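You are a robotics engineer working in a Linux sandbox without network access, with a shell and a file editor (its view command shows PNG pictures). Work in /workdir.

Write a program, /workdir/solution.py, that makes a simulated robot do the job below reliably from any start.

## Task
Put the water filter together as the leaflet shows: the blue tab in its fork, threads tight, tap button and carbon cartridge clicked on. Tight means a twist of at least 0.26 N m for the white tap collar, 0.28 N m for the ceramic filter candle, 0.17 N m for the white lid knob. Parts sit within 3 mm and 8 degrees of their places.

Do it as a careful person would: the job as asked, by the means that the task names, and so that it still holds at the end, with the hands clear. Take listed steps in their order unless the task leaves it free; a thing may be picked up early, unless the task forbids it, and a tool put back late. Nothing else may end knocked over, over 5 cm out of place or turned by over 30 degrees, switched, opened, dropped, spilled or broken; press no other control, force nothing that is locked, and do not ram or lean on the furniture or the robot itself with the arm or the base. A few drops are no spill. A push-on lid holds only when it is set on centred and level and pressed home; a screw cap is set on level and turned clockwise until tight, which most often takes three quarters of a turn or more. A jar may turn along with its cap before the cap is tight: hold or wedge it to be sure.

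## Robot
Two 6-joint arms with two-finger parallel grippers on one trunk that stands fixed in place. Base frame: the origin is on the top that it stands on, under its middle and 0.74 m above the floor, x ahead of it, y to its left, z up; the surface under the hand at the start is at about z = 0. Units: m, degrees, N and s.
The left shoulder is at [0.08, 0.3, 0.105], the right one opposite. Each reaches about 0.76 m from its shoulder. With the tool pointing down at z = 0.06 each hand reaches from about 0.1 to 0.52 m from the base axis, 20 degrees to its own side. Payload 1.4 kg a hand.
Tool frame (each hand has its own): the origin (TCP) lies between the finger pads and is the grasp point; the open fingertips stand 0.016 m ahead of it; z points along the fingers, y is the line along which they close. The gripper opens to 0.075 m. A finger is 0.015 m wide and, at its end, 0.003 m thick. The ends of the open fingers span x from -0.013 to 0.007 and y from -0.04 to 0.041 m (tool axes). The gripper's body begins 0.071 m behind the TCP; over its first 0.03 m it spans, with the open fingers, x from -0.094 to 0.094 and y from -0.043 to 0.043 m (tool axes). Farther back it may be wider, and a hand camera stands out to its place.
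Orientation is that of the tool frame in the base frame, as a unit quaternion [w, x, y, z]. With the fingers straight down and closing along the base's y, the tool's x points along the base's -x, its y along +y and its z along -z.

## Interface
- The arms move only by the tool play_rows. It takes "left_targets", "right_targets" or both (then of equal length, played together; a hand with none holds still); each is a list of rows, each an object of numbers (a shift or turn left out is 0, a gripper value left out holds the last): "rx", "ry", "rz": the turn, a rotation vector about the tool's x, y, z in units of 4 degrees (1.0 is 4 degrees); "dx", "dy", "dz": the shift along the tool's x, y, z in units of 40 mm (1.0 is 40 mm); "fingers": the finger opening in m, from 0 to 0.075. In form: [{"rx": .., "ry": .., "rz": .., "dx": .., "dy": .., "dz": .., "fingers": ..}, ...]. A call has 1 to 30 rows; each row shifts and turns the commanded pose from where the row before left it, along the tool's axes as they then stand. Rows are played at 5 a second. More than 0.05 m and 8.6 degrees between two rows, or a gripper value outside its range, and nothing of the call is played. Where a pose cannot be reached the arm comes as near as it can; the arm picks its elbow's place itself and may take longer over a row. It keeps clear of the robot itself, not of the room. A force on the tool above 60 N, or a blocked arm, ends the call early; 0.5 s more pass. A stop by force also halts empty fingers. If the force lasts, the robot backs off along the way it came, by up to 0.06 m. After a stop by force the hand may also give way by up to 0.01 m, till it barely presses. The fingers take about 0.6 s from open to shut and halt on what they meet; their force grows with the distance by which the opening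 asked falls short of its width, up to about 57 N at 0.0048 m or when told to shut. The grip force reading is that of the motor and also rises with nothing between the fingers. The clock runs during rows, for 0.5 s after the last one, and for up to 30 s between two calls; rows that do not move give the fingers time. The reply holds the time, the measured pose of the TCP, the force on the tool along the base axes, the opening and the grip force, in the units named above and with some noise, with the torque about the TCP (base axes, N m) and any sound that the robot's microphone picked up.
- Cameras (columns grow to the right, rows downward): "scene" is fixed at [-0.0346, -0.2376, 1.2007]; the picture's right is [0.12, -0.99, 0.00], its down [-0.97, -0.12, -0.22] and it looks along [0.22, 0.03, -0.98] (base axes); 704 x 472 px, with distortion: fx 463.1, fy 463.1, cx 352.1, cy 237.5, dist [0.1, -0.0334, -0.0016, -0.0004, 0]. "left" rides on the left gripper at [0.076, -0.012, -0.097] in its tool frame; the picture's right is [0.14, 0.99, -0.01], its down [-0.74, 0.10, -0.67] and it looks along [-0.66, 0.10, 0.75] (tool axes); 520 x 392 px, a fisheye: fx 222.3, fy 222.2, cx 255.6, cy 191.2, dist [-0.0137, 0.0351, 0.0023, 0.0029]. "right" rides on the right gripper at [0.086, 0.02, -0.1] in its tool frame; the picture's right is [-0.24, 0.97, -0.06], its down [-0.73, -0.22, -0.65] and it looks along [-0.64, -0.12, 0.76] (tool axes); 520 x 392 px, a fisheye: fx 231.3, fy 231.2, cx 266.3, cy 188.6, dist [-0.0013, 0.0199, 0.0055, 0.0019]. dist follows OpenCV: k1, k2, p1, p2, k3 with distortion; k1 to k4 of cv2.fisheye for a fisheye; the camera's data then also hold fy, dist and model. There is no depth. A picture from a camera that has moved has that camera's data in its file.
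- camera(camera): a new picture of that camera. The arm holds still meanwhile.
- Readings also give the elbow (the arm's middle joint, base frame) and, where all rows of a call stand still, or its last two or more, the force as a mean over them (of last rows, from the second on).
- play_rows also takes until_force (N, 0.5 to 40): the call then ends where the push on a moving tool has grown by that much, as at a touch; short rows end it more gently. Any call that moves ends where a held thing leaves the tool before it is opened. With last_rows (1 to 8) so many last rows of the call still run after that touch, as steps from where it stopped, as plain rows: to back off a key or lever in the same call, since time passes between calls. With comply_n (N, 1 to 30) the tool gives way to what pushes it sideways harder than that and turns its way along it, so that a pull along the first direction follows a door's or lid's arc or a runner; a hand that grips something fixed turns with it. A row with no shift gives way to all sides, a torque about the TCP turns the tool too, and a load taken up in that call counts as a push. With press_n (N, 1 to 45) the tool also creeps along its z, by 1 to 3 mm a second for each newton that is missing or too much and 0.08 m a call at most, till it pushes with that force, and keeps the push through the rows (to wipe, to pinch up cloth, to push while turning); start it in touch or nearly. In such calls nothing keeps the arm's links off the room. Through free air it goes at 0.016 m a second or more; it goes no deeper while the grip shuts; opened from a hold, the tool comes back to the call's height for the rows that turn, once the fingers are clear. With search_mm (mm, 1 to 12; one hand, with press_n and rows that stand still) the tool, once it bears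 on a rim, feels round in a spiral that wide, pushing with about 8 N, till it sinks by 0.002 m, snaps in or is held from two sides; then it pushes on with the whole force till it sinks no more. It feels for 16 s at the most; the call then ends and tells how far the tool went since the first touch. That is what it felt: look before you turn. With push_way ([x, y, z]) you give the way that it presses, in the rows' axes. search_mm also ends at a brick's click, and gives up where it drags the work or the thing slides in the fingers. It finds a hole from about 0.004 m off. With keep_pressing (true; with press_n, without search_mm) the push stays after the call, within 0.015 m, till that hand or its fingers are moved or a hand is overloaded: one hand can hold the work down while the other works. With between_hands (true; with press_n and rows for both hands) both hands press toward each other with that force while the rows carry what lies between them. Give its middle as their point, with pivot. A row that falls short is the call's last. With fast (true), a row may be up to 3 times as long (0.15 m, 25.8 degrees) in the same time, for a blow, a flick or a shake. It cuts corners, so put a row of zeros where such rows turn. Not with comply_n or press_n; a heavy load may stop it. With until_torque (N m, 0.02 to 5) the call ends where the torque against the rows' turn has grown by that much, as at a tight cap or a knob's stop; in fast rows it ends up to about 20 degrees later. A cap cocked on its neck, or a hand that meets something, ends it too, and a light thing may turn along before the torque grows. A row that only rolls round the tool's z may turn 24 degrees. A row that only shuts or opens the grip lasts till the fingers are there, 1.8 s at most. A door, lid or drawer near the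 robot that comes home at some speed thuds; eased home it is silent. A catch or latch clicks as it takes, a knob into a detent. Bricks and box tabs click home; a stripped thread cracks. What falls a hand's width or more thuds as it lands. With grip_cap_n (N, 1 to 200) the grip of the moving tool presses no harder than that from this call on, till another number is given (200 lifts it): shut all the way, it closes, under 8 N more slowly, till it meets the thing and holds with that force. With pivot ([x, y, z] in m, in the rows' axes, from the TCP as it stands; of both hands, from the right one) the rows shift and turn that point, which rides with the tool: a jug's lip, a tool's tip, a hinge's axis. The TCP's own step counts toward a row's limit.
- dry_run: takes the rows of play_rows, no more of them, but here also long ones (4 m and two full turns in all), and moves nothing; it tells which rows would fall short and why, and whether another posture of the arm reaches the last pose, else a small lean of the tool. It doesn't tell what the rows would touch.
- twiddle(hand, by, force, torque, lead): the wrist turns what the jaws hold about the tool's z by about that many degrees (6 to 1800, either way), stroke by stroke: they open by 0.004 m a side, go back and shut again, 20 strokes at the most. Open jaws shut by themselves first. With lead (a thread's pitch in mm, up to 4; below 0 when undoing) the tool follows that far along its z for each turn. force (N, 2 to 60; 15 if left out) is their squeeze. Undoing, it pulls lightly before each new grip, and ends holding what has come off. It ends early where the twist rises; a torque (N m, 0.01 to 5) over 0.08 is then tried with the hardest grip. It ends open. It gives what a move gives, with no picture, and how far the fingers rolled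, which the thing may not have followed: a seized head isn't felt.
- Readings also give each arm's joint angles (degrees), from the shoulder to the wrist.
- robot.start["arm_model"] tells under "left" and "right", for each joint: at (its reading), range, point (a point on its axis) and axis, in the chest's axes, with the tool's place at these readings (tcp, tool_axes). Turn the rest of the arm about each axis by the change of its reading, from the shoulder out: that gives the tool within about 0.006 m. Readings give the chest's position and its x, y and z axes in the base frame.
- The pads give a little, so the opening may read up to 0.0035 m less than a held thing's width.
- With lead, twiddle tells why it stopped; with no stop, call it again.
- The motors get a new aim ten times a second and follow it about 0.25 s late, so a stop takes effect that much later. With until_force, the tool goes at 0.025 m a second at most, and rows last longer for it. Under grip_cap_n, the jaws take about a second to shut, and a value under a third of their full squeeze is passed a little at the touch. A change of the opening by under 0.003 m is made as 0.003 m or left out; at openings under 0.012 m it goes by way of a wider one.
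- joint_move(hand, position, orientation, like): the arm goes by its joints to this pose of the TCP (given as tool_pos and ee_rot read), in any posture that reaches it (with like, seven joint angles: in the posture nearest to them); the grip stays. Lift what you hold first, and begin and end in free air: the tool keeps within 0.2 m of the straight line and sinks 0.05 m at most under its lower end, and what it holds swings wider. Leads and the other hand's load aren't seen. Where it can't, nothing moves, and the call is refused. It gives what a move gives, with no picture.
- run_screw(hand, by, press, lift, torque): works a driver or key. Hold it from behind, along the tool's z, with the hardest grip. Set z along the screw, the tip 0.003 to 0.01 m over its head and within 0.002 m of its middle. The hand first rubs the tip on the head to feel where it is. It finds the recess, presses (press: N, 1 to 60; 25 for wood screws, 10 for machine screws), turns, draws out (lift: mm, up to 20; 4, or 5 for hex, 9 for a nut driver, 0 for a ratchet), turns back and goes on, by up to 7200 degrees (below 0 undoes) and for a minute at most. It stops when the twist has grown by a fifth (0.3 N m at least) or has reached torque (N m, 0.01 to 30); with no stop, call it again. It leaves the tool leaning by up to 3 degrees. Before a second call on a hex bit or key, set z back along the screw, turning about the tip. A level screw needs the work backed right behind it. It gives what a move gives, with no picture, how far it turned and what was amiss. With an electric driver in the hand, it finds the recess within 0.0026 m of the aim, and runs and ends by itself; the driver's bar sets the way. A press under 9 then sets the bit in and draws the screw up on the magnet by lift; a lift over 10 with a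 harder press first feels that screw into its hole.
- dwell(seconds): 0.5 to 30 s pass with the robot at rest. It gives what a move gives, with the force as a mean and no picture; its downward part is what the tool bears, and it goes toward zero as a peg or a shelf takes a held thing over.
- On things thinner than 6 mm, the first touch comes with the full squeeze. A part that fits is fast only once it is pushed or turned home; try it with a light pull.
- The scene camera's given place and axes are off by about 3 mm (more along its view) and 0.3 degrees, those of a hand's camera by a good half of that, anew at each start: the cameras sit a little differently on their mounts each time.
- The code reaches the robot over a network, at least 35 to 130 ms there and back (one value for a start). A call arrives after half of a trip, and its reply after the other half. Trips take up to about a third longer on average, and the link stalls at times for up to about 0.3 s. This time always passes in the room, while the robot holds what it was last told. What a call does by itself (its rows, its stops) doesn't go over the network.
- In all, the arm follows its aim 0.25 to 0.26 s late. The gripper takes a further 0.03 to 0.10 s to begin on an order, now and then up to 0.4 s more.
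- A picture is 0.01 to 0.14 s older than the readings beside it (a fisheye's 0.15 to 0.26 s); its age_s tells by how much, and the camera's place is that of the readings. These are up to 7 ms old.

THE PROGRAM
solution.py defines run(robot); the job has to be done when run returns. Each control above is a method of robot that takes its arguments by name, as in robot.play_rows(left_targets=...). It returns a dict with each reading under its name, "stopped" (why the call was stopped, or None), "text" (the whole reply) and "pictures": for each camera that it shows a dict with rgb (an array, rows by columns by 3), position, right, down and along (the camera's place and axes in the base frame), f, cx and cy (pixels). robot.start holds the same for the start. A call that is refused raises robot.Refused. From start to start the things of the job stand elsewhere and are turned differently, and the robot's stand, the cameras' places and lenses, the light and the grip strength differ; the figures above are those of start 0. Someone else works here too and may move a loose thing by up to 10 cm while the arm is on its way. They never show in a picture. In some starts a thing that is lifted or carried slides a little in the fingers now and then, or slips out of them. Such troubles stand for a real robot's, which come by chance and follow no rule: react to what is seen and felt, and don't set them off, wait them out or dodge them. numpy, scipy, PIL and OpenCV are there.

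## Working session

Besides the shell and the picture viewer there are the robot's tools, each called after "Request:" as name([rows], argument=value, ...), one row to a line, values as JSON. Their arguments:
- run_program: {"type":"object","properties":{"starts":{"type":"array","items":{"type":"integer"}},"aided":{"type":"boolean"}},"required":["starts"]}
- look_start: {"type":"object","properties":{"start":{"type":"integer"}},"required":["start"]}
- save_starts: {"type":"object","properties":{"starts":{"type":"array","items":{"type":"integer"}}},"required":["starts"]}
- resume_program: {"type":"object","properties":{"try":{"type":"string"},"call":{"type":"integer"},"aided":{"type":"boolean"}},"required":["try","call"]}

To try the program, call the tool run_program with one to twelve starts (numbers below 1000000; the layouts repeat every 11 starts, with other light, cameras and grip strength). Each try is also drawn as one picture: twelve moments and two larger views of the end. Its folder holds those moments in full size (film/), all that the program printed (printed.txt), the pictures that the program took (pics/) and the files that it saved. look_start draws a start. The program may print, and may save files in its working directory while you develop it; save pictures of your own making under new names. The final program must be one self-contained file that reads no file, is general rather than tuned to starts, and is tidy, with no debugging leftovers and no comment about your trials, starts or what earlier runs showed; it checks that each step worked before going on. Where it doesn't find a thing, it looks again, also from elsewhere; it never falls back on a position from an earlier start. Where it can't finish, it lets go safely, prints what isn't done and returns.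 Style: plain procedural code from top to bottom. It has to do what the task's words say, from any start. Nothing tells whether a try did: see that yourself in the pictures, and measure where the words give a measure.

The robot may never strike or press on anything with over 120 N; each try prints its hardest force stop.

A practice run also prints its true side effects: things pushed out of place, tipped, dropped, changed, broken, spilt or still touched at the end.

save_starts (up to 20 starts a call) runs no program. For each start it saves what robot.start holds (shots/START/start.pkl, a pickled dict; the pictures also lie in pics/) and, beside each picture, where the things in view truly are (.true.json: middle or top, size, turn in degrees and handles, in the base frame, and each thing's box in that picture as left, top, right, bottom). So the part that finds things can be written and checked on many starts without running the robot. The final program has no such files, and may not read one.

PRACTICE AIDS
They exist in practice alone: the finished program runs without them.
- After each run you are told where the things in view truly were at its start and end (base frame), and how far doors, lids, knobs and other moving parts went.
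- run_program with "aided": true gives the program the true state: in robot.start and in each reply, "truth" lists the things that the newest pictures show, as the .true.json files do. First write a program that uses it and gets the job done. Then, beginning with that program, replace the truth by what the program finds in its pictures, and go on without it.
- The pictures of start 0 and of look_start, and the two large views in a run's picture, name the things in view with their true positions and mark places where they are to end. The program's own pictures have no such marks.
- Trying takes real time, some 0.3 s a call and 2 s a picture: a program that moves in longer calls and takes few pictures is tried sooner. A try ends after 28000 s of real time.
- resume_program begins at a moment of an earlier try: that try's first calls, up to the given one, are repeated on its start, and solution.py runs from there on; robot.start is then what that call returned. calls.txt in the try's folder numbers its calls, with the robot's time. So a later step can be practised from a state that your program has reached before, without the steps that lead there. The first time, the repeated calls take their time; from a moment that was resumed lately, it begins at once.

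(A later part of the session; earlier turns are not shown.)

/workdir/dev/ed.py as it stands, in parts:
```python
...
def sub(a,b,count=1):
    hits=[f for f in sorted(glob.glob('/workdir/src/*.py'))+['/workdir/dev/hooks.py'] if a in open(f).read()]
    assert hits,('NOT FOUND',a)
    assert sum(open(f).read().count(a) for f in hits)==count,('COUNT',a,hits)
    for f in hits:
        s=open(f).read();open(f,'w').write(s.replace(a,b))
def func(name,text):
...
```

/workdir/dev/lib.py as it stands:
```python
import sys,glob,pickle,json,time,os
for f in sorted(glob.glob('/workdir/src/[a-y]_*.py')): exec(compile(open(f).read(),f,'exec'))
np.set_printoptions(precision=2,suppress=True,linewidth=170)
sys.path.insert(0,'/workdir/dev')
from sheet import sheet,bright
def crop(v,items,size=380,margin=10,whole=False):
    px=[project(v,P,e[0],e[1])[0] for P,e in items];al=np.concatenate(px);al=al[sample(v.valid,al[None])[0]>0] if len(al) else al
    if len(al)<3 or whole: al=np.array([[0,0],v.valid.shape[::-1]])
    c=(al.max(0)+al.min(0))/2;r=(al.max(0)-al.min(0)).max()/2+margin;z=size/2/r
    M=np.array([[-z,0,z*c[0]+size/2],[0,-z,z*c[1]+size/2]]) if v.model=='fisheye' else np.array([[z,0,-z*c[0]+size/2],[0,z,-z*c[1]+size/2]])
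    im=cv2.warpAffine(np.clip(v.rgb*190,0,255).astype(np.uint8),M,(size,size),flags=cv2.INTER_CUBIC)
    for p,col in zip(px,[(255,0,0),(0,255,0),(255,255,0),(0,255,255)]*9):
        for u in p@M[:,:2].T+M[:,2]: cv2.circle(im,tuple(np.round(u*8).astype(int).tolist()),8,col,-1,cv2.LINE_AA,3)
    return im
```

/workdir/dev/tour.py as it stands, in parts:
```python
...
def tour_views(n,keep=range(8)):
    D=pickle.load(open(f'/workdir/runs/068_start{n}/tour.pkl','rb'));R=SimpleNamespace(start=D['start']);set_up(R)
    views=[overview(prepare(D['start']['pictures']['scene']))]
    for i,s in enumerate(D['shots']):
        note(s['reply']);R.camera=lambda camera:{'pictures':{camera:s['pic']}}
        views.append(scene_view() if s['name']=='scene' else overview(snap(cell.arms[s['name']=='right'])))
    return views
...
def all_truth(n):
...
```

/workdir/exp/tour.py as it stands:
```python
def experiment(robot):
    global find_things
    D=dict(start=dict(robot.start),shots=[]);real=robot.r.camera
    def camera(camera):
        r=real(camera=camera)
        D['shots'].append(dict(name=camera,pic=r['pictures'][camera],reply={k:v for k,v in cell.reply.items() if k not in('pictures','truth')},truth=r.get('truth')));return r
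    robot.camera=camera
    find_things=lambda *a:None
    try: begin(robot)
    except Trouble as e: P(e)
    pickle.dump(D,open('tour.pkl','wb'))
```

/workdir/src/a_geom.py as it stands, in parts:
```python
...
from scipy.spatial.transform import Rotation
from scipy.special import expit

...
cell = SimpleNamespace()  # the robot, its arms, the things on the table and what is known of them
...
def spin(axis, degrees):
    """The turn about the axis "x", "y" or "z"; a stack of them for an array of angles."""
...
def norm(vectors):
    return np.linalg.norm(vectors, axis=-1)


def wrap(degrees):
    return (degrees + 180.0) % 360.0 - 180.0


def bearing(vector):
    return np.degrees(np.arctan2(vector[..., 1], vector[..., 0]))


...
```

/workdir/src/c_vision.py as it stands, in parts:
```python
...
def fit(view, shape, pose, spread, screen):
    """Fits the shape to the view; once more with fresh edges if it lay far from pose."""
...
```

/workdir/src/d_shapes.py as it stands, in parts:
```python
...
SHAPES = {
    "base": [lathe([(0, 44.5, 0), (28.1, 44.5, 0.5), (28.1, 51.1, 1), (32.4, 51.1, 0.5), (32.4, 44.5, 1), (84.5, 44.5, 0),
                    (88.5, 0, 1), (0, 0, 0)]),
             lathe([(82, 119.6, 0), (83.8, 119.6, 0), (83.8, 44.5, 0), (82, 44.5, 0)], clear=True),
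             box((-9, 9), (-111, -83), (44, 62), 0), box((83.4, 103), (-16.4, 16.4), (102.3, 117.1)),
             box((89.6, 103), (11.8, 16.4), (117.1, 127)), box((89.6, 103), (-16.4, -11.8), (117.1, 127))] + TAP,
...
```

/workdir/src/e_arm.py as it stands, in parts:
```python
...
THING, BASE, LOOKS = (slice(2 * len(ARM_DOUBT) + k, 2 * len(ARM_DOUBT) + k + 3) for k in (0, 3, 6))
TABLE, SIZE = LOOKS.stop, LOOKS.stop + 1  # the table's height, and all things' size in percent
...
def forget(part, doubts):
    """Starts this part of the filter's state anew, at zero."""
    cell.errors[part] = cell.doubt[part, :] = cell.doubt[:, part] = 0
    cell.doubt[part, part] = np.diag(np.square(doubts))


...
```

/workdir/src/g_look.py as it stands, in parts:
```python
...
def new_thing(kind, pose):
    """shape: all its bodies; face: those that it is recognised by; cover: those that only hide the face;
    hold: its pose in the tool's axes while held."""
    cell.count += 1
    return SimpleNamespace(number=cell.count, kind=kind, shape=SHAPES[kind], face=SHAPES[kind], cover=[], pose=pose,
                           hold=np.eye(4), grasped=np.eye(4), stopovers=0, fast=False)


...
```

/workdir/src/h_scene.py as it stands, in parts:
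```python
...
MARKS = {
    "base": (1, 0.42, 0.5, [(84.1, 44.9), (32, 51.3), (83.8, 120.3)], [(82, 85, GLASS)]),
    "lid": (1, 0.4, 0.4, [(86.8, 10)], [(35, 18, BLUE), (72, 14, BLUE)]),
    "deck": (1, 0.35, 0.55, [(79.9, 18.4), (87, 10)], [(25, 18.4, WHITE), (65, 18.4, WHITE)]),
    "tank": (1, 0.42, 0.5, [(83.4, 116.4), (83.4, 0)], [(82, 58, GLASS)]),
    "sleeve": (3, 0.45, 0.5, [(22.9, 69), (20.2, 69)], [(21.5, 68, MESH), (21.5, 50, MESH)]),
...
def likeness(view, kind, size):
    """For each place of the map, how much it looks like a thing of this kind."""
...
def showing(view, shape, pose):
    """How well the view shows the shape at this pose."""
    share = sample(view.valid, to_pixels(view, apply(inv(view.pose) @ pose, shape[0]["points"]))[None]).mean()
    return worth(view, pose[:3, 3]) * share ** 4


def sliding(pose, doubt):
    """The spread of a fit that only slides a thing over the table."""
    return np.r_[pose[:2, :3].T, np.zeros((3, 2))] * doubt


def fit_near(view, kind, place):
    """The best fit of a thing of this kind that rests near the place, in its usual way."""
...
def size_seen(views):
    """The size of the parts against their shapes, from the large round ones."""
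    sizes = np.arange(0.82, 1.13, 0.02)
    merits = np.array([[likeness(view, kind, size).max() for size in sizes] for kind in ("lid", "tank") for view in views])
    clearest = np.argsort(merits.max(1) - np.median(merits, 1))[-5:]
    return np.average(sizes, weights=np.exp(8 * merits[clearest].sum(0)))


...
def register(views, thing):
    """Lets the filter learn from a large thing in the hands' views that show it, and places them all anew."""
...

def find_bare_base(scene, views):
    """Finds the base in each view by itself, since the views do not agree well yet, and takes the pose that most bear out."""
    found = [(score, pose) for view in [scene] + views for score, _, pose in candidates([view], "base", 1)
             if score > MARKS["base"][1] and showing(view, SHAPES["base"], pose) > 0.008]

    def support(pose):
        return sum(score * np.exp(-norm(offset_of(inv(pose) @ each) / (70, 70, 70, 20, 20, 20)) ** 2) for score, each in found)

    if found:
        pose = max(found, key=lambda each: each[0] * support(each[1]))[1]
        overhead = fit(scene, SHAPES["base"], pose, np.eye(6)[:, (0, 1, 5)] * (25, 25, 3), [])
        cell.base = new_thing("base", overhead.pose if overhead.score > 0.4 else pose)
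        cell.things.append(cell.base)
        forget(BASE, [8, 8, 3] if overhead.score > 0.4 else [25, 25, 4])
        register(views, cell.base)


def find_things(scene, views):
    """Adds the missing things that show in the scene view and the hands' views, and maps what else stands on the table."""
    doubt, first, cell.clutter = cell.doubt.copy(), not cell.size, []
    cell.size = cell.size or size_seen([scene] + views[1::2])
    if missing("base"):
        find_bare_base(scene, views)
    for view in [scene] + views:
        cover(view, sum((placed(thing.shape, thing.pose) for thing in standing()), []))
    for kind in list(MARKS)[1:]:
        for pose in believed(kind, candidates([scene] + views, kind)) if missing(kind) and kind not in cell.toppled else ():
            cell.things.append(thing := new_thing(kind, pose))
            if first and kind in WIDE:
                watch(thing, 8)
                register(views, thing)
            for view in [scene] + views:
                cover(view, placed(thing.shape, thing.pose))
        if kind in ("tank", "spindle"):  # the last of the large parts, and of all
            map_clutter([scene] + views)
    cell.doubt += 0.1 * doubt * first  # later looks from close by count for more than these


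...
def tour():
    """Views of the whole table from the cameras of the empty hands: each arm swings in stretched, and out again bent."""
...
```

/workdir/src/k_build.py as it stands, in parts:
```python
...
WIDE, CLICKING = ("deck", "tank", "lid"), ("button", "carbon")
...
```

```bash
cd /workdir && head -20 dev/det.py; cat src/g_look.py; ls -la src
```

```text
# scene detector on the saved starts: scores of true and false candidates
exec(open('/workdir/dev/scn.py').read())
def all_truth(n):
    T=json.load(open(f'/workdir/shots/{n}/pics/000_scene.true.json'))['things'];s,out=truths(T);z0=out[0][1][2,3]
    C=pickle.load(open(f'/workdir/dev/cells/cell{n%11}.pkl','rb'))
    for t in C['things']:
        if sum(k==t.kind for k,q in out)<MARKS[t.kind][0] and all(norm(place_of(k,q)[:2]-place_of(t.kind,t.pose)[:2])>25 for k,q in out if k==t.kind):
            out.append((t.kind,shift(z=z0)@t.pose))
    return s,out
def shot(n):
    S=pickle.load(open(f'/workdir/shots/{n}/start.pkl','rb'));set_up(SimpleNamespace(start=S));return overview(prepare(S['pictures']['scene']))
if __name__=='__main__':
  for n in map(int,sys.argv[1:]):
    v=shot(n);s,T=all_truth(n);cell.size=s;R=[]
    for kind in MARKS:
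        mine=[q for k,q in T if k==kind]
        for sc,col,pose in candidates(v,kind):
            p=place_of(kind,pose);d,k,q=min(((norm(p[:2]-place_of(k,q)[:2]),k,q) for k,q in T),key=lambda x:x[0])
            vis=v.valid[silhouette(v,placed(SHAPES[kind],pose))].mean()
            R.append(dict(n=n,kind=kind,score=sc,colour=float(col),pose=pose,true=k==kind and d<16,near=k if d<40 else '',vis=vis))


# ---------------------------------------------------------------- looking with a hand's camera

LEAST, GOOD = 0.3, 0.5  # the agreement of a thing's edges at which it counts as seen, and as well seen


def take_up(view):
    """Places a hand's view where the filter now expects it, and makes it the one that the filter learns from."""
    forget(slice(view.arm.block.stop - 6, view.arm.block.stop), PLAY_DOUBT)
    view.pose = true_tool(view.arm, view.joints) @ view.arm.mount
    return view


def snap(arm):
    """A view from the hand's camera."""
    view = prepare(cell.robot.camera(camera=arm.name)["pictures"][arm.name])
    view.arm, view.joints = arm, joints_of(arm, view.pose @ inv(arm.bracket))
    return take_up(view)


def screen_for(view, thing):
    """What may hide the thing from the view: the hands, their loads and the other things."""
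    arm, tool = view.arm, view.pose @ inv(view.arm.mount)
    screen = placed(gripper_shape(arm.opening), tool) + arm_shape(other(arm))
    if arm.load and arm.load is not thing:
        screen += placed(arm.load.shape, tool @ arm.load.hold)
    return sum((placed(it.shape, it.pose) for it in standing() if it is not thing and norm((it.pose - tool)[:3, 3]) < 400), screen)


def watch(thing, doubt):
    """Makes a loose thing the one in view, its place known only to within doubt."""
    cell.watched = thing
    forget(THING, [doubt, doubt, doubt * (1.0 if lies(thing.pose) else 0.6)])


def corrected(thing, change):
    """The thing's pose after this change of the filter's state."""
    x, y, turn = change[BASE] if thing is cell.base else change[THING] * (thing is cell.watched)
    place = thing.pose[:3, 3]
    return (shift(*place + (x, y, change[TABLE])) @ spin("z", turn) @ shift(*-place) @ thing.pose
            @ grow(1 + change[SIZE] / 100))


def coloured(view, kind, pose, screen):
    """Whether the seal shows red at this pose, or a washer black; their edges alone are easily mistaken."""
    if kind not in ("seal", "washer"):
        return True
    points = apply(pose, circle(12.8, 4.6, 24))
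    seen = ~hidden(screen, points, view.pose[:3, 3])
    red, green, blue = sample(view.rgb, to_pixels(view, apply(inv(view.pose), points))[None])[0].T
    return (seen & (red > 1.4 * np.maximum(green, blue) if kind == "seal" else green < 0.4)).sum() > 0.7 * seen.sum()


def best_fit(view, thing, pose, spreads):
    """Fits the thing with wider and wider spreads, till one fits well. Gives the fit and its spread's number."""
    screen, best, most = screen_for(view, thing) + placed(thing.cover, pose), (None, None), 0.0
    for number, spread in enumerate(spreads):
        found = fit(view, thing.face, pose, spread, screen)
        merit = found.score - 0.007 * found.values @ found.values - 0.07 * number
        if found.score > LEAST + 0.05 * number and merit > max(most, LEAST - 0.1):
            best, most = ((found, number), merit) if coloured(view, thing.kind, found.pose, screen) else (best, most)
        if most > GOOD - 0.04:
            break
    return best


def locate(view, thing):
    """Fits a thing that rests on the table, and lets the filter learn from it. Gives the fit, or None."""
    forget(LOOKS, np.array([20, 30, 30]) / thing.face[0]["high"][0])
    arm, before = view.arm, cell.errors.copy()

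    def seen(camera, where):
        return grow(1 / size_of(where)) @ inv(camera) @ where

    def expected(errors):
        size, *leans = errors[LOOKS]
        where = corrected(thing, errors - before) @ nudge([0, 0, 0, *leans, 0]) @ grow(1 + size / 100)
        return seen(true_tool(arm, view.joints, errors) @ arm.mount, where)

    back, place = inv(expected(before)), BASE if thing is cell.base else THING
    slopes = slopes_of(lambda errors: offset_of(back @ expected(errors)), before)
    slacks = [np.array([1, 1, 0.5]) * slack for slack in ((0, 4, 14) if thing is cell.base else (0, 14))]
    spreads = [np.linalg.cholesky(slopes @ cell.doubt @ slopes.T + slopes[:, place] * slack ** 2 @ slopes[:, place].T)
               for slack in slacks]
    found, number = best_fit(view, thing, thing.pose, spreads)
    if not found:
        return None
    loosen(place, slacks[number])
    gain = cell.doubt @ slopes.T @ inv(spreads[number].T)
    measured = offset_of(back @ seen(view.pose, found.pose))
    for _ in range(3):
        missing = measured - offset_of(back @ expected(cell.errors))
        cell.errors = cell.errors + gain @ np.linalg.solve(spreads[number], missing)
    cell.doubt = cell.doubt - gain @ (np.eye(6) - found.doubt) @ gain.T
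    view.pose = true_tool(arm, view.joints) @ arm.mount
    change = cell.errors - before
    growth = grow(1 + change[SIZE] / 100)
    cell.size *= growth[0, 0]
    for it in cell.things:
        it.pose, it.hold, it.grasped = corrected(it, change), it.hold @ growth, it.grasped @ growth
    return found


def see_base(arm):
    """Takes a picture and finds the filter in it. Gives the view."""
    view = snap(arm)
    if not locate(view, cell.base):
        raise Lost("the filter's base is not where it was seen")
    return view


def check_hold(view):
    """Fits the hand's load and notes how it sits in the fingers; it may have slid since it was grasped."""
    arm, thing = view.arm, view.arm.load
    tool = view.pose @ inv(arm.mount)
    axes, grip = thing.grasped[:3, :3].T / size_of(thing.grasped), apply(inv(thing.grasped), (0, 0, 6))
    ray = grip - apply(inv(thing.grasped), arm.mount[:3, 3])
    seeming = np.r_[ray * 0.25 / thing.face[0]["high"][0], 0, 0, 0]
    spreads = []
    for slide in (1.0, 3.5):
        turns = axes * (1.0, 2.5 * slide, 1.0)
        spreads.append(np.c_[np.block([[axes * (1.2 * slide, 0.6, 1.2 * slide), np.cross(grip, np.radians(turns.T)).T],
                                       [np.zeros((3, 3)), turns]]), seeming])
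    spec = PARTS[thing.kind]
    squash = np.diag([1, np.clip(arm.opening / (spec.width * cell.size - 0.5), 0.5, 1) ** spec.flat, 1, 1])  # rubber gives
    found, number = best_fit(view, thing, tool @ squash @ thing.grasped, spreads)
    if found:
        thing.hold = thing.grasped @ nudge(spreads[number][:, :6] @ found.values[:6])
        thing.grasped = thing.hold if number else thing.grasped
    return found


def new_thing(kind, pose):
    """shape: all its bodies; face: those that it is recognised by; cover: those that only hide the face;
    hold: its pose in the tool's axes while held."""
    cell.count += 1
    return SimpleNamespace(number=cell.count, kind=kind, shape=SHAPES[kind], face=SHAPES[kind], cover=[], pose=pose,
                           hold=np.eye(4), grasped=np.eye(4), stopovers=0, fast=False)


def calibrate(arm):
    """Looks at the base from several sides, so that the filter knows the arm's errors there."""
    park(other(arm))
    for swing, tilt, back, side in ((0, 35, 50, 0), (30, 20, 70, 50), (-35, 45, 40, -50), (0, 50, 130, 0), (0, 25, 20, 0)):
        middle = cell.base.pose[:3, 3]
        heading = bearing(middle - arm.foot[:3, 3]) + swing * arm.side
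        back += max(norm(middle - arm.foot[:3, 3]) - 520, 0)
        point = apply(shift(*middle) @ spin("z", heading), (-back, side * arm.side, 185))
        goals = np.array([tool_at(point, heading, tilt + more) for more in (0, 10, 20, 30)])
        good = merits(arm, goals, (0,), arm.opening, obstacles()) > 12
        if good.any():
            travel(arm, goals[good][0])
            see_base(arm)
    arm.calibrated = True
total 144
drwxr-xr-x  2 agent agent  4096 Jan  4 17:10 .
drwxr-xr-x 11 agent agent  4096 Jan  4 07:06 ..
-rw-r--r--  1 agent agent  2575 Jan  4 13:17 a_geom.py
-rw-r--r--  1 agent agent  6861 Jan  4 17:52 b_bodies.py
-rw-r--r--  1 agent agent  9111 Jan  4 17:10 c_vision.py
-rw-r--r--  1 agent agent  5822 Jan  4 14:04 d_shapes.py
-rw-r--r--  1 agent agent  6251 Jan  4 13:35 e_arm.py
-rw-r--r--  1 agent agent 10914 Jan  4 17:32 f_motion.py
-rw-r--r--  1 agent agent  7466 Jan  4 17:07 g_look.py
-rw-r--r--  1 agent agent 19473 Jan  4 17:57 h_scene.py
-rw-r--r--  1 agent agent 14668 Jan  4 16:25 i_plan.py
-rw-r--r--  1 agent agent  5760 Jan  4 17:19 i_search.py
-rw-r--r--  1 agent agent  7553 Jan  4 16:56 j_hands.py
-rw-r--r--  1 agent agent 18012 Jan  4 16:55 k_build.py
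-rw-r--r--  1 agent agent  3292 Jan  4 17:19 z_run.py
```

```bash
cd /workdir && cat src/e_arm.py
```

```text
# ---------------------------------------------------------------- the arms and their errors
# The readings come from the motors, so the hands truly stand off them. A Kalman filter learns that
# from every fit of a thing. Its state, cell.errors, holds a block for each arm and some for the things.

DOWN = np.diag([-1.0, 1.0, -1.0, 1.0])
WRIST = shift(-44, 0, -166.3)
LOW = np.array([-148.0, -88, 28, -88, 2, -118])  # the elbow is kept short of stretched
HIGH = np.array([173.0, 118, 175, 88, 178, 118])
PLAY_DOUBT = [0.6, 0.6, 0.6, 0.2, 0.2, 0.2]
ARM_DOUBT = ([1, 1.5, 1.5, 2.5, 2, 2]  # joint zeros
             + [0.5, 0.5, 0.7]  # sag of the three pitch joints
             + [12, 12, 8, 0.7, 1.5, 0.3]  # the arm's foot
             + [1.5, 1.5, 1.5, 0.4, 0.4, 0.4]  # the tool on the wrist
             + PLAY_DOUBT)  # play, anew in each picture
# x, y and turn of the loose thing in view and of the filter's base; how a thing's size and lean seem in one picture
THING, BASE, LOOKS = (slice(2 * len(ARM_DOUBT) + k, 2 * len(ARM_DOUBT) + k + 3) for k in (0, 3, 6))
TABLE, SIZE = LOOKS.stop, LOOKS.stop + 1  # the table's height, and all things' size in percent


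def links(arm, joints):
    """The poses of the upper arm, the forearm, the wrist and the tool."""
    q = np.moveaxis(joints, -1, 0)
    upper = arm.foot @ spin("z", -arm.side * q[0]) @ shift(20, 0, 105) @ spin("y", q[1])
    fore = upper @ shift(z=264) @ spin("y", q[2] - 90)
    wrist = fore @ shift(245, 0, 60) @ spin("y", q[3] - 90)
    hand = wrist @ shift(z=-74) @ spin("x", arm.side * (q[4] - 90)) @ spin("z", arm.side * q[5])
    return upper, fore, wrist, hand @ DOWN @ inv(WRIST)


def joints_of(arm, tool):
    """The joint angles that give this tool pose, or each of a stack; a stretched elbow where it is too far."""
    wrist = inv(arm.foot) @ tool @ WRIST @ DOWN
    heading = bearing(wrist[..., :3, 3])
    wrist = spin("z", -heading) @ wrist
    swing = np.degrees(np.arcsin(np.clip(-wrist[..., 1, 2], -1, 1)))
    pitch = np.arctan2(wrist[..., 0, 2], wrist[..., 2, 2])
    roll = bearing((spin("x", -swing) @ spin("y", -np.degrees(pitch)) @ wrist)[..., :3, 0])
    out, up = wrist[..., 0, 3] - 20 + 74 * np.sin(pitch), wrist[..., 2, 3] - 105 + 74 * np.cos(pitch)
    fore = np.hypot(245, 60)
    cosine = (out ** 2 + up ** 2 - 264 ** 2 - fore ** 2) / (2 * 264 * fore)
    bend = np.arccos(np.clip(cosine, -1, 1))
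    shoulder = np.degrees(np.arctan2(out, up) - np.arctan2(fore * np.sin(bend), 264 + fore * np.cos(bend)))
    elbow = np.degrees(bend + np.arctan2(60, 245))
    return np.stack([-arm.side * heading, shoulder, elbow, np.degrees(pitch) + 180 - shoulder - elbow,
                     90 + arm.side * swing, arm.side * roll], -1)


def joint_margin(joints):
    return np.minimum(joints - LOW, HIGH - joints).min(-1)


def joint_errors(errors, joints):
    sag = np.zeros(joints.shape)
    sag[..., 1:4] = errors[6:9] * np.sin(np.radians(np.cumsum(joints[..., 1:4], -1)))
    return errors[:6] + sag


def true_tool(arm, joints=None, errors=None):
    """Where the tool truly is at these joint readings (the present ones if none are given)."""
    joints = arm.joints if joints is None else joints
    errors = (cell.errors if errors is None else errors)[arm.block]
    tool = links(arm, joints + joint_errors(errors, joints))[3]
    return arm.foot @ nudge(errors[9:15]) @ inv(arm.foot) @ tool @ nudge(errors[15:21] + errors[21:27])


def joints_for(arm, tool):
    """The joint readings at which the tool truly has this pose."""
    errors = cell.errors[arm.block]
    joints = joints_of(arm, arm.foot @ inv(arm.foot @ nudge(errors[9:15])) @ tool
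                       @ inv(nudge(errors[15:21] + errors[21:27])))
    return joints - joint_errors(errors, joints - joint_errors(errors, joints))


def forget(part, doubts):
    """Starts this part of the filter's state anew, at zero."""
    cell.errors[part] = cell.doubt[part, :] = cell.doubt[:, part] = 0
    cell.doubt[part, part] = np.diag(np.square(doubts))


def loosen(part, doubts):
    cell.doubt[part, part] += np.diag(np.square(doubts))


def note(reply):
    """Takes over the readings of a reply."""
    cell.reply = reply
    cell.heard += str(reply.get("heard", ""))
    for arm in cell.arms:
        arm.read = shift(*np.array(reply[arm.name + "_tool_pos"]) * 1000)
        arm.read[:3, :3] = Rotation.from_quat(np.roll(reply[arm.name + "_ee_rot"], -1)).as_matrix()
        arm.joints = joints_of(arm, arm.read)
        arm.opening = reply[arm.name + "_opening"] * 1000
        arm.force = np.array(reply.get(arm.name + "_mean force", reply[arm.name + "_contact_force"]))
        arm.torque = np.array(reply[arm.name + "_wrist_torque"])


def set_up(robot):
    """The arms, their cameras' true places on the hands, and the filter."""
    count = len(ARM_DOUBT)
    cell.robot, cell.heard, cell.count, cell.built, cell.covered = robot, "", 0, SHAPES["base"], 0
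    cell.things, cell.mistaken, cell.fitted = [], [], []
    cell.toppled = set()  # the kinds of which a part may not rest as it did; the scene camera cannot make those out
    cell.base = cell.watched = cell.size = cell.loose = None  # loose: a part that rests on the filter, not yet checked
    cell.first_view, cell.last_seen = None, np.zeros(3)
    cell.arms = [SimpleNamespace(name=name, side=side, foot=shift(60, 300 * side), load=None, calibrated=False,
                                 strain=0.0, shunned=[], block=slice(i * count, (i + 1) * count))
                 for i, (name, side) in enumerate((("left", 1), ("right", -1)))]
    cell.errors = np.zeros(SIZE + 1)
    cell.doubt = np.diag(np.square(ARM_DOUBT * 2 + [0] * 9 + [5, 2.0]))
    note(robot.start)
    for arm in cell.arms:
        view = prepare(robot.start["pictures"][arm.name])
        fingers = match(view, finger_edges(arm.opening), arm.read, np.eye(6, 3) * 1.5)
        arm.bracket = inv(arm.read) @ view.pose
        arm.mount = inv(fingers.pose) @ view.pose if fingers.score > 0.5 else arm.bracket
        slopes = slopes_of(lambda errors: true_tool(arm, errors=errors)[:3, 3], cell.errors)
        gain = cell.doubt @ slopes.T @ inv(slopes @ cell.doubt @ slopes.T + 4.0 ** 2 * np.eye(3))
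        cell.doubt -= gain @ slopes @ cell.doubt
```

```bash
cd /workdir && head -5 dev/scn.py; cat > /tmp/tb.py <<'E'
exec(open('/workdir/dev/tour.py').read())
_l=locate
def locate(v,t):
    f=_l(v,t);print('   loc',f and round(f.score,2),t.pose[:3,3].round(),bearing(t.pose[:3,0]).round());return f
_c=candidates
def candidates(v,k,*a):
    o=_c(v,k,*a)
    for score,col,pose in o:
        if score>0.35: print('  ',round(score,2),round(float(col),2),pose[:3,3].round(),bearing(pose[:3,0]).round(),round(float(showing(v[0],SHAPES['base'],pose)),4))
    return o
for n in map(int,sys.argv[1:]):
    V=tour_views(n,range(7));s,T=all_truth(n);cell.size=None;cell.clutter=[]
    cell.size=size_seen([V[1]]+V[2:][1::2]);print(cell.size,s)
    tb=[q for k,q in T if k=='base'][0]
    print(n,'true',tb[:3,3].round(),bearing(tb[:3,0]).round())
    find_bare_base(V[1],V[2:])
E
(python3 /tmp/tb.py 53 > /tmp/a.txt 2>&1 & python3 /tmp/tb.py 35 > /tmp/b.txt 2>&1; wait); cat /tmp/a.txt /tmp/b.txt
```

```text
exec(open('/workdir/dev/lib.py').read())
NAMES={'filter base':'base','red tap seal':'seal','tap spindle':'spindle','mineral stone cartridge':'mineral','candle deck':'deck','black rubber washer':'washer','blue mesh sleeve':'sleeve','clear upper tank':'tank','blue filter lid':'lid','white tap collar':'collar','blue tap button':'button','black carbon cartridge':'carbon','ceramic filter candle':'candle','white lid knob':'knob'}
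def truths(T):
    b=[t for t in T if t['name']=='filter base'][0];s=b['size'][1]/0.226;z0=b['foot_top_z'][0]*1000
    return s,[(NAMES[t['name']],shift(t['centre'][0]*1000,t['centre'][1]*1000,z0)@spin('z',t['yaw'])@grow(s)@{'base':shift(-8,26),'deck':shift(-12,0)}.get(NAMES[t['name']],np.eye(4))) for t in T if t['name'] in NAMES]
0.8925104047750027 0.9690265486725663
53 true [338. 237.   0.] -95.0
   0.48 0.72 [333. 235.   0.] -74.0 0.035
   0.45 0.87 [335. 235.   0.] 85.0 0.1158
   0.46 0.86 [340. 237.   0.] 72.0 0.1717
   0.38 0.82 [334. 251.   0.] -96.0 0.2168
   0.49 0.69 [315. 214.   0.] -94.0 0.0142
   loc 0.51 [332. 240.   5.] 73.0
   loc 0.68 [336. 238.   4.] 73.0
   loc 0.54 [333. 238.  -1.] 74.0
   loc 0.62 [333. 237.  -1.] 74.0
   loc 0.41 [332. 238.  -0.] 73.0
   loc 0.43 [331. 237.  -1.] 72.0
   loc 0.55 [331. 237.  -1.] 72.0
0.9272970427550163 0.8982300884955753
35 true [387.  63.   0.] -97.0
   0.42 0.8 [376.  44.   0.] -97.0 0.0547
   0.38 0.86 [404.  73.   0.] -94.0 0.1727
   0.49 0.82 [402.  57.   0.] 129.0 0.0252
   0.36 0.61 [ 476. -154.    0.] -158.0 0.0783
   0.39 0.69 [443. 283.   0.] 53.0 0.0001
   0.39 0.83 [391.  58.   0.] 20.0 0.1678
   loc 0.5 [388.  69.  -3.] 132.0
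   loc 0.59 [386.  65.  -3.] 132.0
   loc 0.59 [384.  65.  -2.] 132.0
   loc 0.49 [382.  64.  -3.] 132.0
   loc 0.39 [382.  64.  -4.] 132.0
   loc 0.49 [382.  64.  -4.] 132.0
```

```bash
cd /workdir && cat > /tmp/tb.py <<'E'
exec(open('/workdir/dev/tour.py').read())
for n in map(int,sys.argv[1:]):
    V=tour_views(n,range(7));s,T=all_truth(n);cell.size=None;cell.clutter=[]
    sizes = np.arange(0.82, 1.13, 0.02);t0=time.time()
    M={(k,i):np.array([likeness(v,k,z).max() for z in sizes]) for k in ('lid','tank','deck','base') for i,v in enumerate(V[1:]) if i==0 or (i%2==0 and k in ('lid','tank'))}
    pickle.dump((s,M),open(f'/tmp/size{n}.pkl','wb'))
    print(n,round(s,3),f'{time.time()-t0:.0f}s',' | '.join(f'{k}{i} {sizes[m.argmax()]:.2f} {m.max()-np.median(m):.2f}' for (k,i),m in sorted(M.items(),key=lambda x:(x[0][1]>0,np.median(x[1])-x[1].max()))[:9]),flush=True)
E
(python3 /tmp/tb.py 45 28 53 35 18 42 > /tmp/a.txt 2>&1 & python3 /tmp/tb.py 54 38 36 30 44 59 > /tmp/b.txt 2>&1; wait); cat /tmp/a.txt /tmp/b.txt
```

```text
45 1.0 51s lid0 1.00 0.11 | tank0 0.86 0.05 | base0 0.82 0.05 | deck0 1.04 0.03 | tank4 0.98 0.35 | lid14 0.96 0.26 | lid20 1.04 0.24 | tank18 1.04 0.17 | lid6 0.96 0.16
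28 0.969 50s tank0 0.98 0.26 | deck0 0.98 0.22 | lid0 0.98 0.05 | base0 0.82 0.02 | lid16 0.98 0.23 | tank18 1.02 0.19 | lid2 0.92 0.18 | lid6 1.02 0.17 | lid14 0.96 0.16
53 0.969 52s base0 0.92 0.29 | deck0 0.94 0.20 | lid0 0.96 0.16 | tank0 0.94 0.09 | tank8 0.88 0.30 | tank2 0.92 0.29 | lid12 0.82 0.20 | lid16 0.88 0.19 | lid8 0.82 0.17
35 0.898 50s base0 0.86 0.31 | deck0 0.88 0.22 | lid0 0.88 0.21 | tank0 0.86 0.17 | tank2 0.82 0.35 | lid2 0.82 0.34 | lid18 0.98 0.22 | lid4 0.98 0.22 | lid16 0.82 0.21
18 0.978 51s tank0 0.96 0.27 | deck0 0.96 0.23 | lid0 0.98 0.23 | base0 0.94 0.19 | tank8 0.96 0.36 | tank2 0.90 0.33 | lid16 0.90 0.24 | lid18 0.92 0.21 | lid2 0.88 0.13
42 0.969 51s lid0 0.96 0.25 | base0 0.92 0.25 | deck0 0.92 0.17 | tank0 0.94 0.16 | tank8 0.88 0.32 | tank2 0.90 0.31 | lid8 0.82 0.16 | lid18 1.02 0.14 | lid6 0.84 0.12
54 0.947 52s base0 0.92 0.27 | tank0 0.94 0.23 | deck0 0.94 0.16 | lid0 0.94 0.05 | tank2 0.92 0.32 | tank8 0.92 0.31 | lid18 1.10 0.23 | lid16 0.88 0.21 | tank10 0.82 0.17
38 0.885 51s base0 0.86 0.38 | tank0 0.86 0.33 | deck0 0.86 0.24 | lid0 0.88 0.11 | lid10 0.82 0.74 | lid16 0.84 0.45 | lid22 0.82 0.37 | tank8 0.82 0.29 | lid6 0.82 0.27
36 0.956 52s base0 0.94 0.30 | lid0 0.96 0.26 | tank0 0.94 0.24 | deck0 0.94 0.24 | tank4 0.94 0.32 | tank18 0.94 0.29 | lid6 0.96 0.23 | lid16 0.94 0.23 | lid14 0.94 0.20
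30 0.894 50s base0 0.86 0.35 | tank0 0.88 0.29 | deck0 0.88 0.22 | lid0 0.88 0.10 | lid2 0.82 0.81 | tank2 0.82 0.28 | lid8 0.86 0.25 | lid16 0.84 0.23 | lid4 0.84 0.21
44 1.0 51s base0 0.98 0.25 | tank0 0.98 0.20 | deck0 0.98 0.19 | lid0 1.00 0.16 | tank16 1.12 0.29 | tank4 1.02 0.20 | lid14 0.96 0.18 | lid2 1.00 0.14 | lid8 1.04 0.13
59 0.96 52s base0 0.92 0.31 | tank0 0.94 0.23 | lid0 0.96 0.20 | deck0 0.94 0.20 | tank8 0.88 0.41 | lid2 0.92 0.27 | lid18 1.04 0.22 | lid12 0.92 0.21 | lid16 0.88 0.20
```

```bash
cd /workdir && cat dev/ed.py && python3 - <<'E'
exec(open('/workdir/dev/ed.py').read())
func('size_seen','''def gauge_size(scene):
    """Takes the size of the parts against their shapes from the large round ones."""
    sizes = np.arange(0.82, 1.11, 0.02)
    weights = np.exp([12 * sum(likeness(scene, kind, size).max() for kind in ("base", *WIDE)) for size in sizes])
    cell.size = np.average(sizes, weights=weights)
    cell.doubt[SIZE, SIZE] += np.cov(100 * sizes, aweights=weights, bias=True)
''')
func('find_bare_base','''def find_bare_base(scene, views):
    """Finds the base in each view by itself, since the views do not agree well yet, and takes the place that most bear out.
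    Its round body then brings the views together, and they tell how it is turned."""
    shape = SHAPES["base"]
    found = [(score * colour, pose) for view in [scene] + views for score, colour, pose in candidates([view], "base", 1)
             if score > MARKS["base"][1] and colour > MARKS["base"][2] and showing(view, shape, pose) > 0.008]
    if not found:
        return
    pose = max(found, key=lambda one: one[0] * sum(merit for merit, each in found if norm((each - one[1])[:3, 3]) < 70))[1]
    overhead = fit(scene, shape[:2], pose, sliding(pose, 25), [])
    cell.base = base = new_thing("base", overhead.pose if overhead.score > 0.4 else pose)
    cell.things.append(base)
    forget(BASE, [8, 8, 3] if overhead.score > 0.4 else [25, 25, 3])
    base.face = shape[:2]
    register(views, base)
    base.face, views = shape, [view for view in [scene] + views if showing(view, shape, base.pose) > 0.008]
    poses = [fit_near(view, "base", fit(view, shape[:2], base.pose, sliding(base.pose, 5), []).pose[:3, 3] * (1, 1, 0)).pose
             for view in views]
    pose = max(poses, default=pose, key=lambda each: sum(fit(view, shape, each, sliding(each, 5), []).score for view in views))
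    base.pose = base.pose @ spin("z", bearing(pose[:3, 0]) - bearing(base.pose[:3, 0]))
''')
sub('''    cell.size = cell.size or size_seen([scene] + views[1::2])
''','''    if first:
        gauge_size(scene)
''')
sub('"base": (1, 0.42, 0.5,','"base": (1, 0.37, 0.5,')
E
grep -n "WIDE =" src/*.py; cat > /tmp/tb.py <<'E'
exec(open('/workdir/dev/tour.py').read())
for n in map(int,sys.argv[1:]):
  for blind in (0,1):
    V=tour_views(n,range(7));s,T=all_truth(n);cell.size=None;cell.clutter=[];t0=time.time()
    if blind: V[1].valid[:]=0;V[1].field[:]=0
    gauge_size(V[1]);s0=cell.size;d=cell.doubt[SIZE,SIZE]**.5
    tb=[q for k,q in T if k=='base'][0]
    find_bare_base(V[1],V[2:]);b=cell.base.pose
    print(n,blind,f'{time.time()-t0:.0f}s size {s0/s:.3f}+-{d:.1f} -> {cell.size/s:.3f}',(b-tb)[:3,3].round(),wrap(bearing(b[:3,0])-bearing(tb[:3,0])).round(),flush=True)
E
(python3 /tmp/tb.py 45 28 53 35 18 42 > /tmp/a.txt 2>&1 & python3 /tmp/tb.py 54 38 36 30 44 59 > /tmp/b.txt 2>&1; wait); cat /tmp/a.txt /tmp/b.txt
```

```text
import glob
def sub(a,b,count=1):
    hits=[f for f in sorted(glob.glob('/workdir/src/*.py'))+['/workdir/dev/hooks.py'] if a in open(f).read()]
    assert hits,('NOT FOUND',a)
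    assert sum(open(f).read().count(a) for f in hits)==count,('COUNT',a,hits)
    for f in hits:
        s=open(f).read();open(f,'w').write(s.replace(a,b))
def func(name,text):
    import re
    for f in sorted(glob.glob('/workdir/src/*.py')):
        s=open(f).read();m=re.search(r'^def '+name+r'\(.*?(?=\n\n\n\S|\n?\Z)',s,re.S|re.M)
        if m:
            new=s[:m.start()]+text.strip('\n')+s[m.end():] if text.strip() else s[:m.start()].rstrip('\n')+s[m.end():]
            open(f,'w').write(new);return
    assert 0,('NO FUNC',name)
45 0 54s size 0.998+-6.0 -> 0.994 [-7. -3. -4.] 0.0
45 1 51s size 0.960+-8.9 -> 0.998 [-2. -0. -5.] 0.0
28 0 43s size 1.010+-2.6 -> 1.003 [ 2.  2. -0.] -0.0
28 1 43s size 0.991+-8.9 -> 1.002 [ 2.  1. -0.] -0.0
/workdir/src/h_scene.py:192: RuntimeWarning: overflow encountered in exp
  weights = np.exp([12 * sum(likeness(scene, kind, size).max() for kind in ("base", *WIDE)) for size in sizes])
numpy/lib/_function_base_impl.py:587: RuntimeWarning: invalid value encountered in scalar divide
  avg = avg_as_array = np.multiply(a, wgt,
numpy/lib/_function_base_impl.py:587: RuntimeWarning: invalid value encountered in divide
  avg = avg_as_array = np.multiply(a, wgt,
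Traceback (most recent call last):
  File "/tmp/tb.py", line 8, in <module>
    find_bare_base(V[1],V[2:]);b=cell.base.pose
    ~~~~~~~~~~~~~~^^^^^^^^^^^^
  File "/workdir/src/h_scene.py", line 238, in find_bare_base
    found = [(score * colour, pose) for view in [scene] + views for score, colour, pose in candidates([view], "base", 1)
                                                                                           ~~~~~~~~~~^^^^^^^^^^^^^^^^^^^
  File "/workdir/src/h_scene.py", line 176, in candidates
    alike = sum(weight * cv2.dilate(likeness(view, kind, cell.size), None, iterations=2 * (len(views) > 1))
            ~~~^^^^^^^^^^^^^^^^^^^^^^^^^^^^^^^^^^^^^^^^^^^^^^^^^^^^^^^^^^^^^^^^^^^^^^^^^^^^^^^^^^^^^^^^^^^^
  File "/workdir/src/h_scene.py", line 176, in <genexpr>
    alike = sum(weight * cv2.dilate(likeness(view, kind, cell.size), None, iterations=2 * (len(views) > 1))
                                    ~~~~~~~~^^^^^^^^^^^^^^^^^^^^^^^
  File "/workdir/src/h_scene.py", line 109, in likeness
    edges = [ring_means(edge_field(from_above(view, view.image, z), from_above(view, view.valid, z), view.noise), r * size)
             ~~~~~~~~~~^^^^^^^^^^^^^^^^^^^^^^^^^^^^^^^^^^^^^^^^^^^^^^^^^^^^^^^^^^^^^^^^^^^^^^^^^^^^^^^^^^^^^^^^^^^^^^^^^^^^
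  File "/workdir/src/h_scene.py", line 97, in ring_means
    count = int(radius / PITCH) + 3
            ~~~^^^^^^^^^^^^^^^^
ValueError: cannot convert float NaN to integer
/workdir/src/h_scene.py:192: RuntimeWarning: overflow encountered in exp
  weights = np.exp([12 * sum(likeness(scene, kind, size).max() for kind in ("base", *WIDE)) for size in sizes])
numpy/lib/_function_base_impl.py:587: RuntimeWarning: invalid value encountered in scalar divide
  avg = avg_as_array = np.multiply(a, wgt,
numpy/lib/_function_base_impl.py:587: RuntimeWarning: invalid value encountered in divide
  avg = avg_as_array = np.multiply(a, wgt,
Traceback (most recent call last):
  File "/tmp/tb.py", line 8, in <module>
    find_bare_base(V[1],V[2:]);b=cell.base.pose
    ~~~~~~~~~~~~~~^^^^^^^^^^^^
  File "/workdir/src/h_scene.py", line 238, in find_bare_base
    found = [(score * colour, pose) for view in [scene] + views for score, colour, pose in candidates([view], "base", 1)
                                                                                           ~~~~~~~~~~^^^^^^^^^^^^^^^^^^^
  File "/workdir/src/h_scene.py", line 176, in candidates
    alike = sum(weight * cv2.dilate(likeness(view, kind, cell.size), None, iterations=2 * (len(views) > 1))
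            ~~~^^^^^^^^^^^^^^^^^^^^^^^^^^^^^^^^^^^^^^^^^^^^^^^^^^^^^^^^^^^^^^^^^^^^^^^^^^^^^^^^^^^^^^^^^^^^
  File "/workdir/src/h_scene.py", line 176, in <genexpr>
    alike = sum(weight * cv2.dilate(likeness(view, kind, cell.size), None, iterations=2 * (len(views) > 1))
                                    ~~~~~~~~^^^^^^^^^^^^^^^^^^^^^^^
  File "/workdir/src/h_scene.py", line 109, in likeness
    edges = [ring_means(edge_field(from_above(view, view.image, z), from_above(view, view.valid, z), view.noise), r * size)
             ~~~~~~~~~~^^^^^^^^^^^^^^^^^^^^^^^^^^^^^^^^^^^^^^^^^^^^^^^^^^^^^^^^^^^^^^^^^^^^^^^^^^^^^^^^^^^^^^^^^^^^^^^^^^^^
  File "/workdir/src/h_scene.py", line 97, in ring_means
    count = int(radius / PITCH) + 3
            ~~~^^^^^^^^^^^^^^^^
ValueError: cannot convert float NaN to integer
```

```bash
cd /workdir && python3 - <<'E'
exec(open('/workdir/dev/ed.py').read())
sub('''    weights = np.exp([12 * sum(likeness(scene, kind, size).max() for kind in ("base", *WIDE)) for size in sizes])
    cell.size = np.average(sizes, weights=weights)
''','''    weights = softmax([12 * sum(likeness(scene, kind, size).max() for kind in ("base", *WIDE)) for size in sizes])
    cell.size = sizes @ weights
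''')
sub('from scipy.special import expit','from scipy.special import expit, softmax')
E
grep -n "WIDE" src/*.py | head -3; (python3 /tmp/tb.py 53 35 18 42 59 > /tmp/a.txt 2>&1 & python3 /tmp/tb.py 54 38 36 30 44 > /tmp/b.txt 2>&1; wait); cat /tmp/a.txt /tmp/b.txt
```

```text
src/h_scene.py:192:    weights = softmax([12 * sum(likeness(scene, kind, size).max() for kind in ("base", *WIDE)) for size in sizes])
src/h_scene.py:268:            if first and kind in WIDE:
src/k_build.py:7:WIDE, CLICKING = ("deck", "tank", "lid"), ("button", "carbon")
Still running in the background as job /tmp/bash_jobs.1000/8b68ad3185fe (pid 14395).
```

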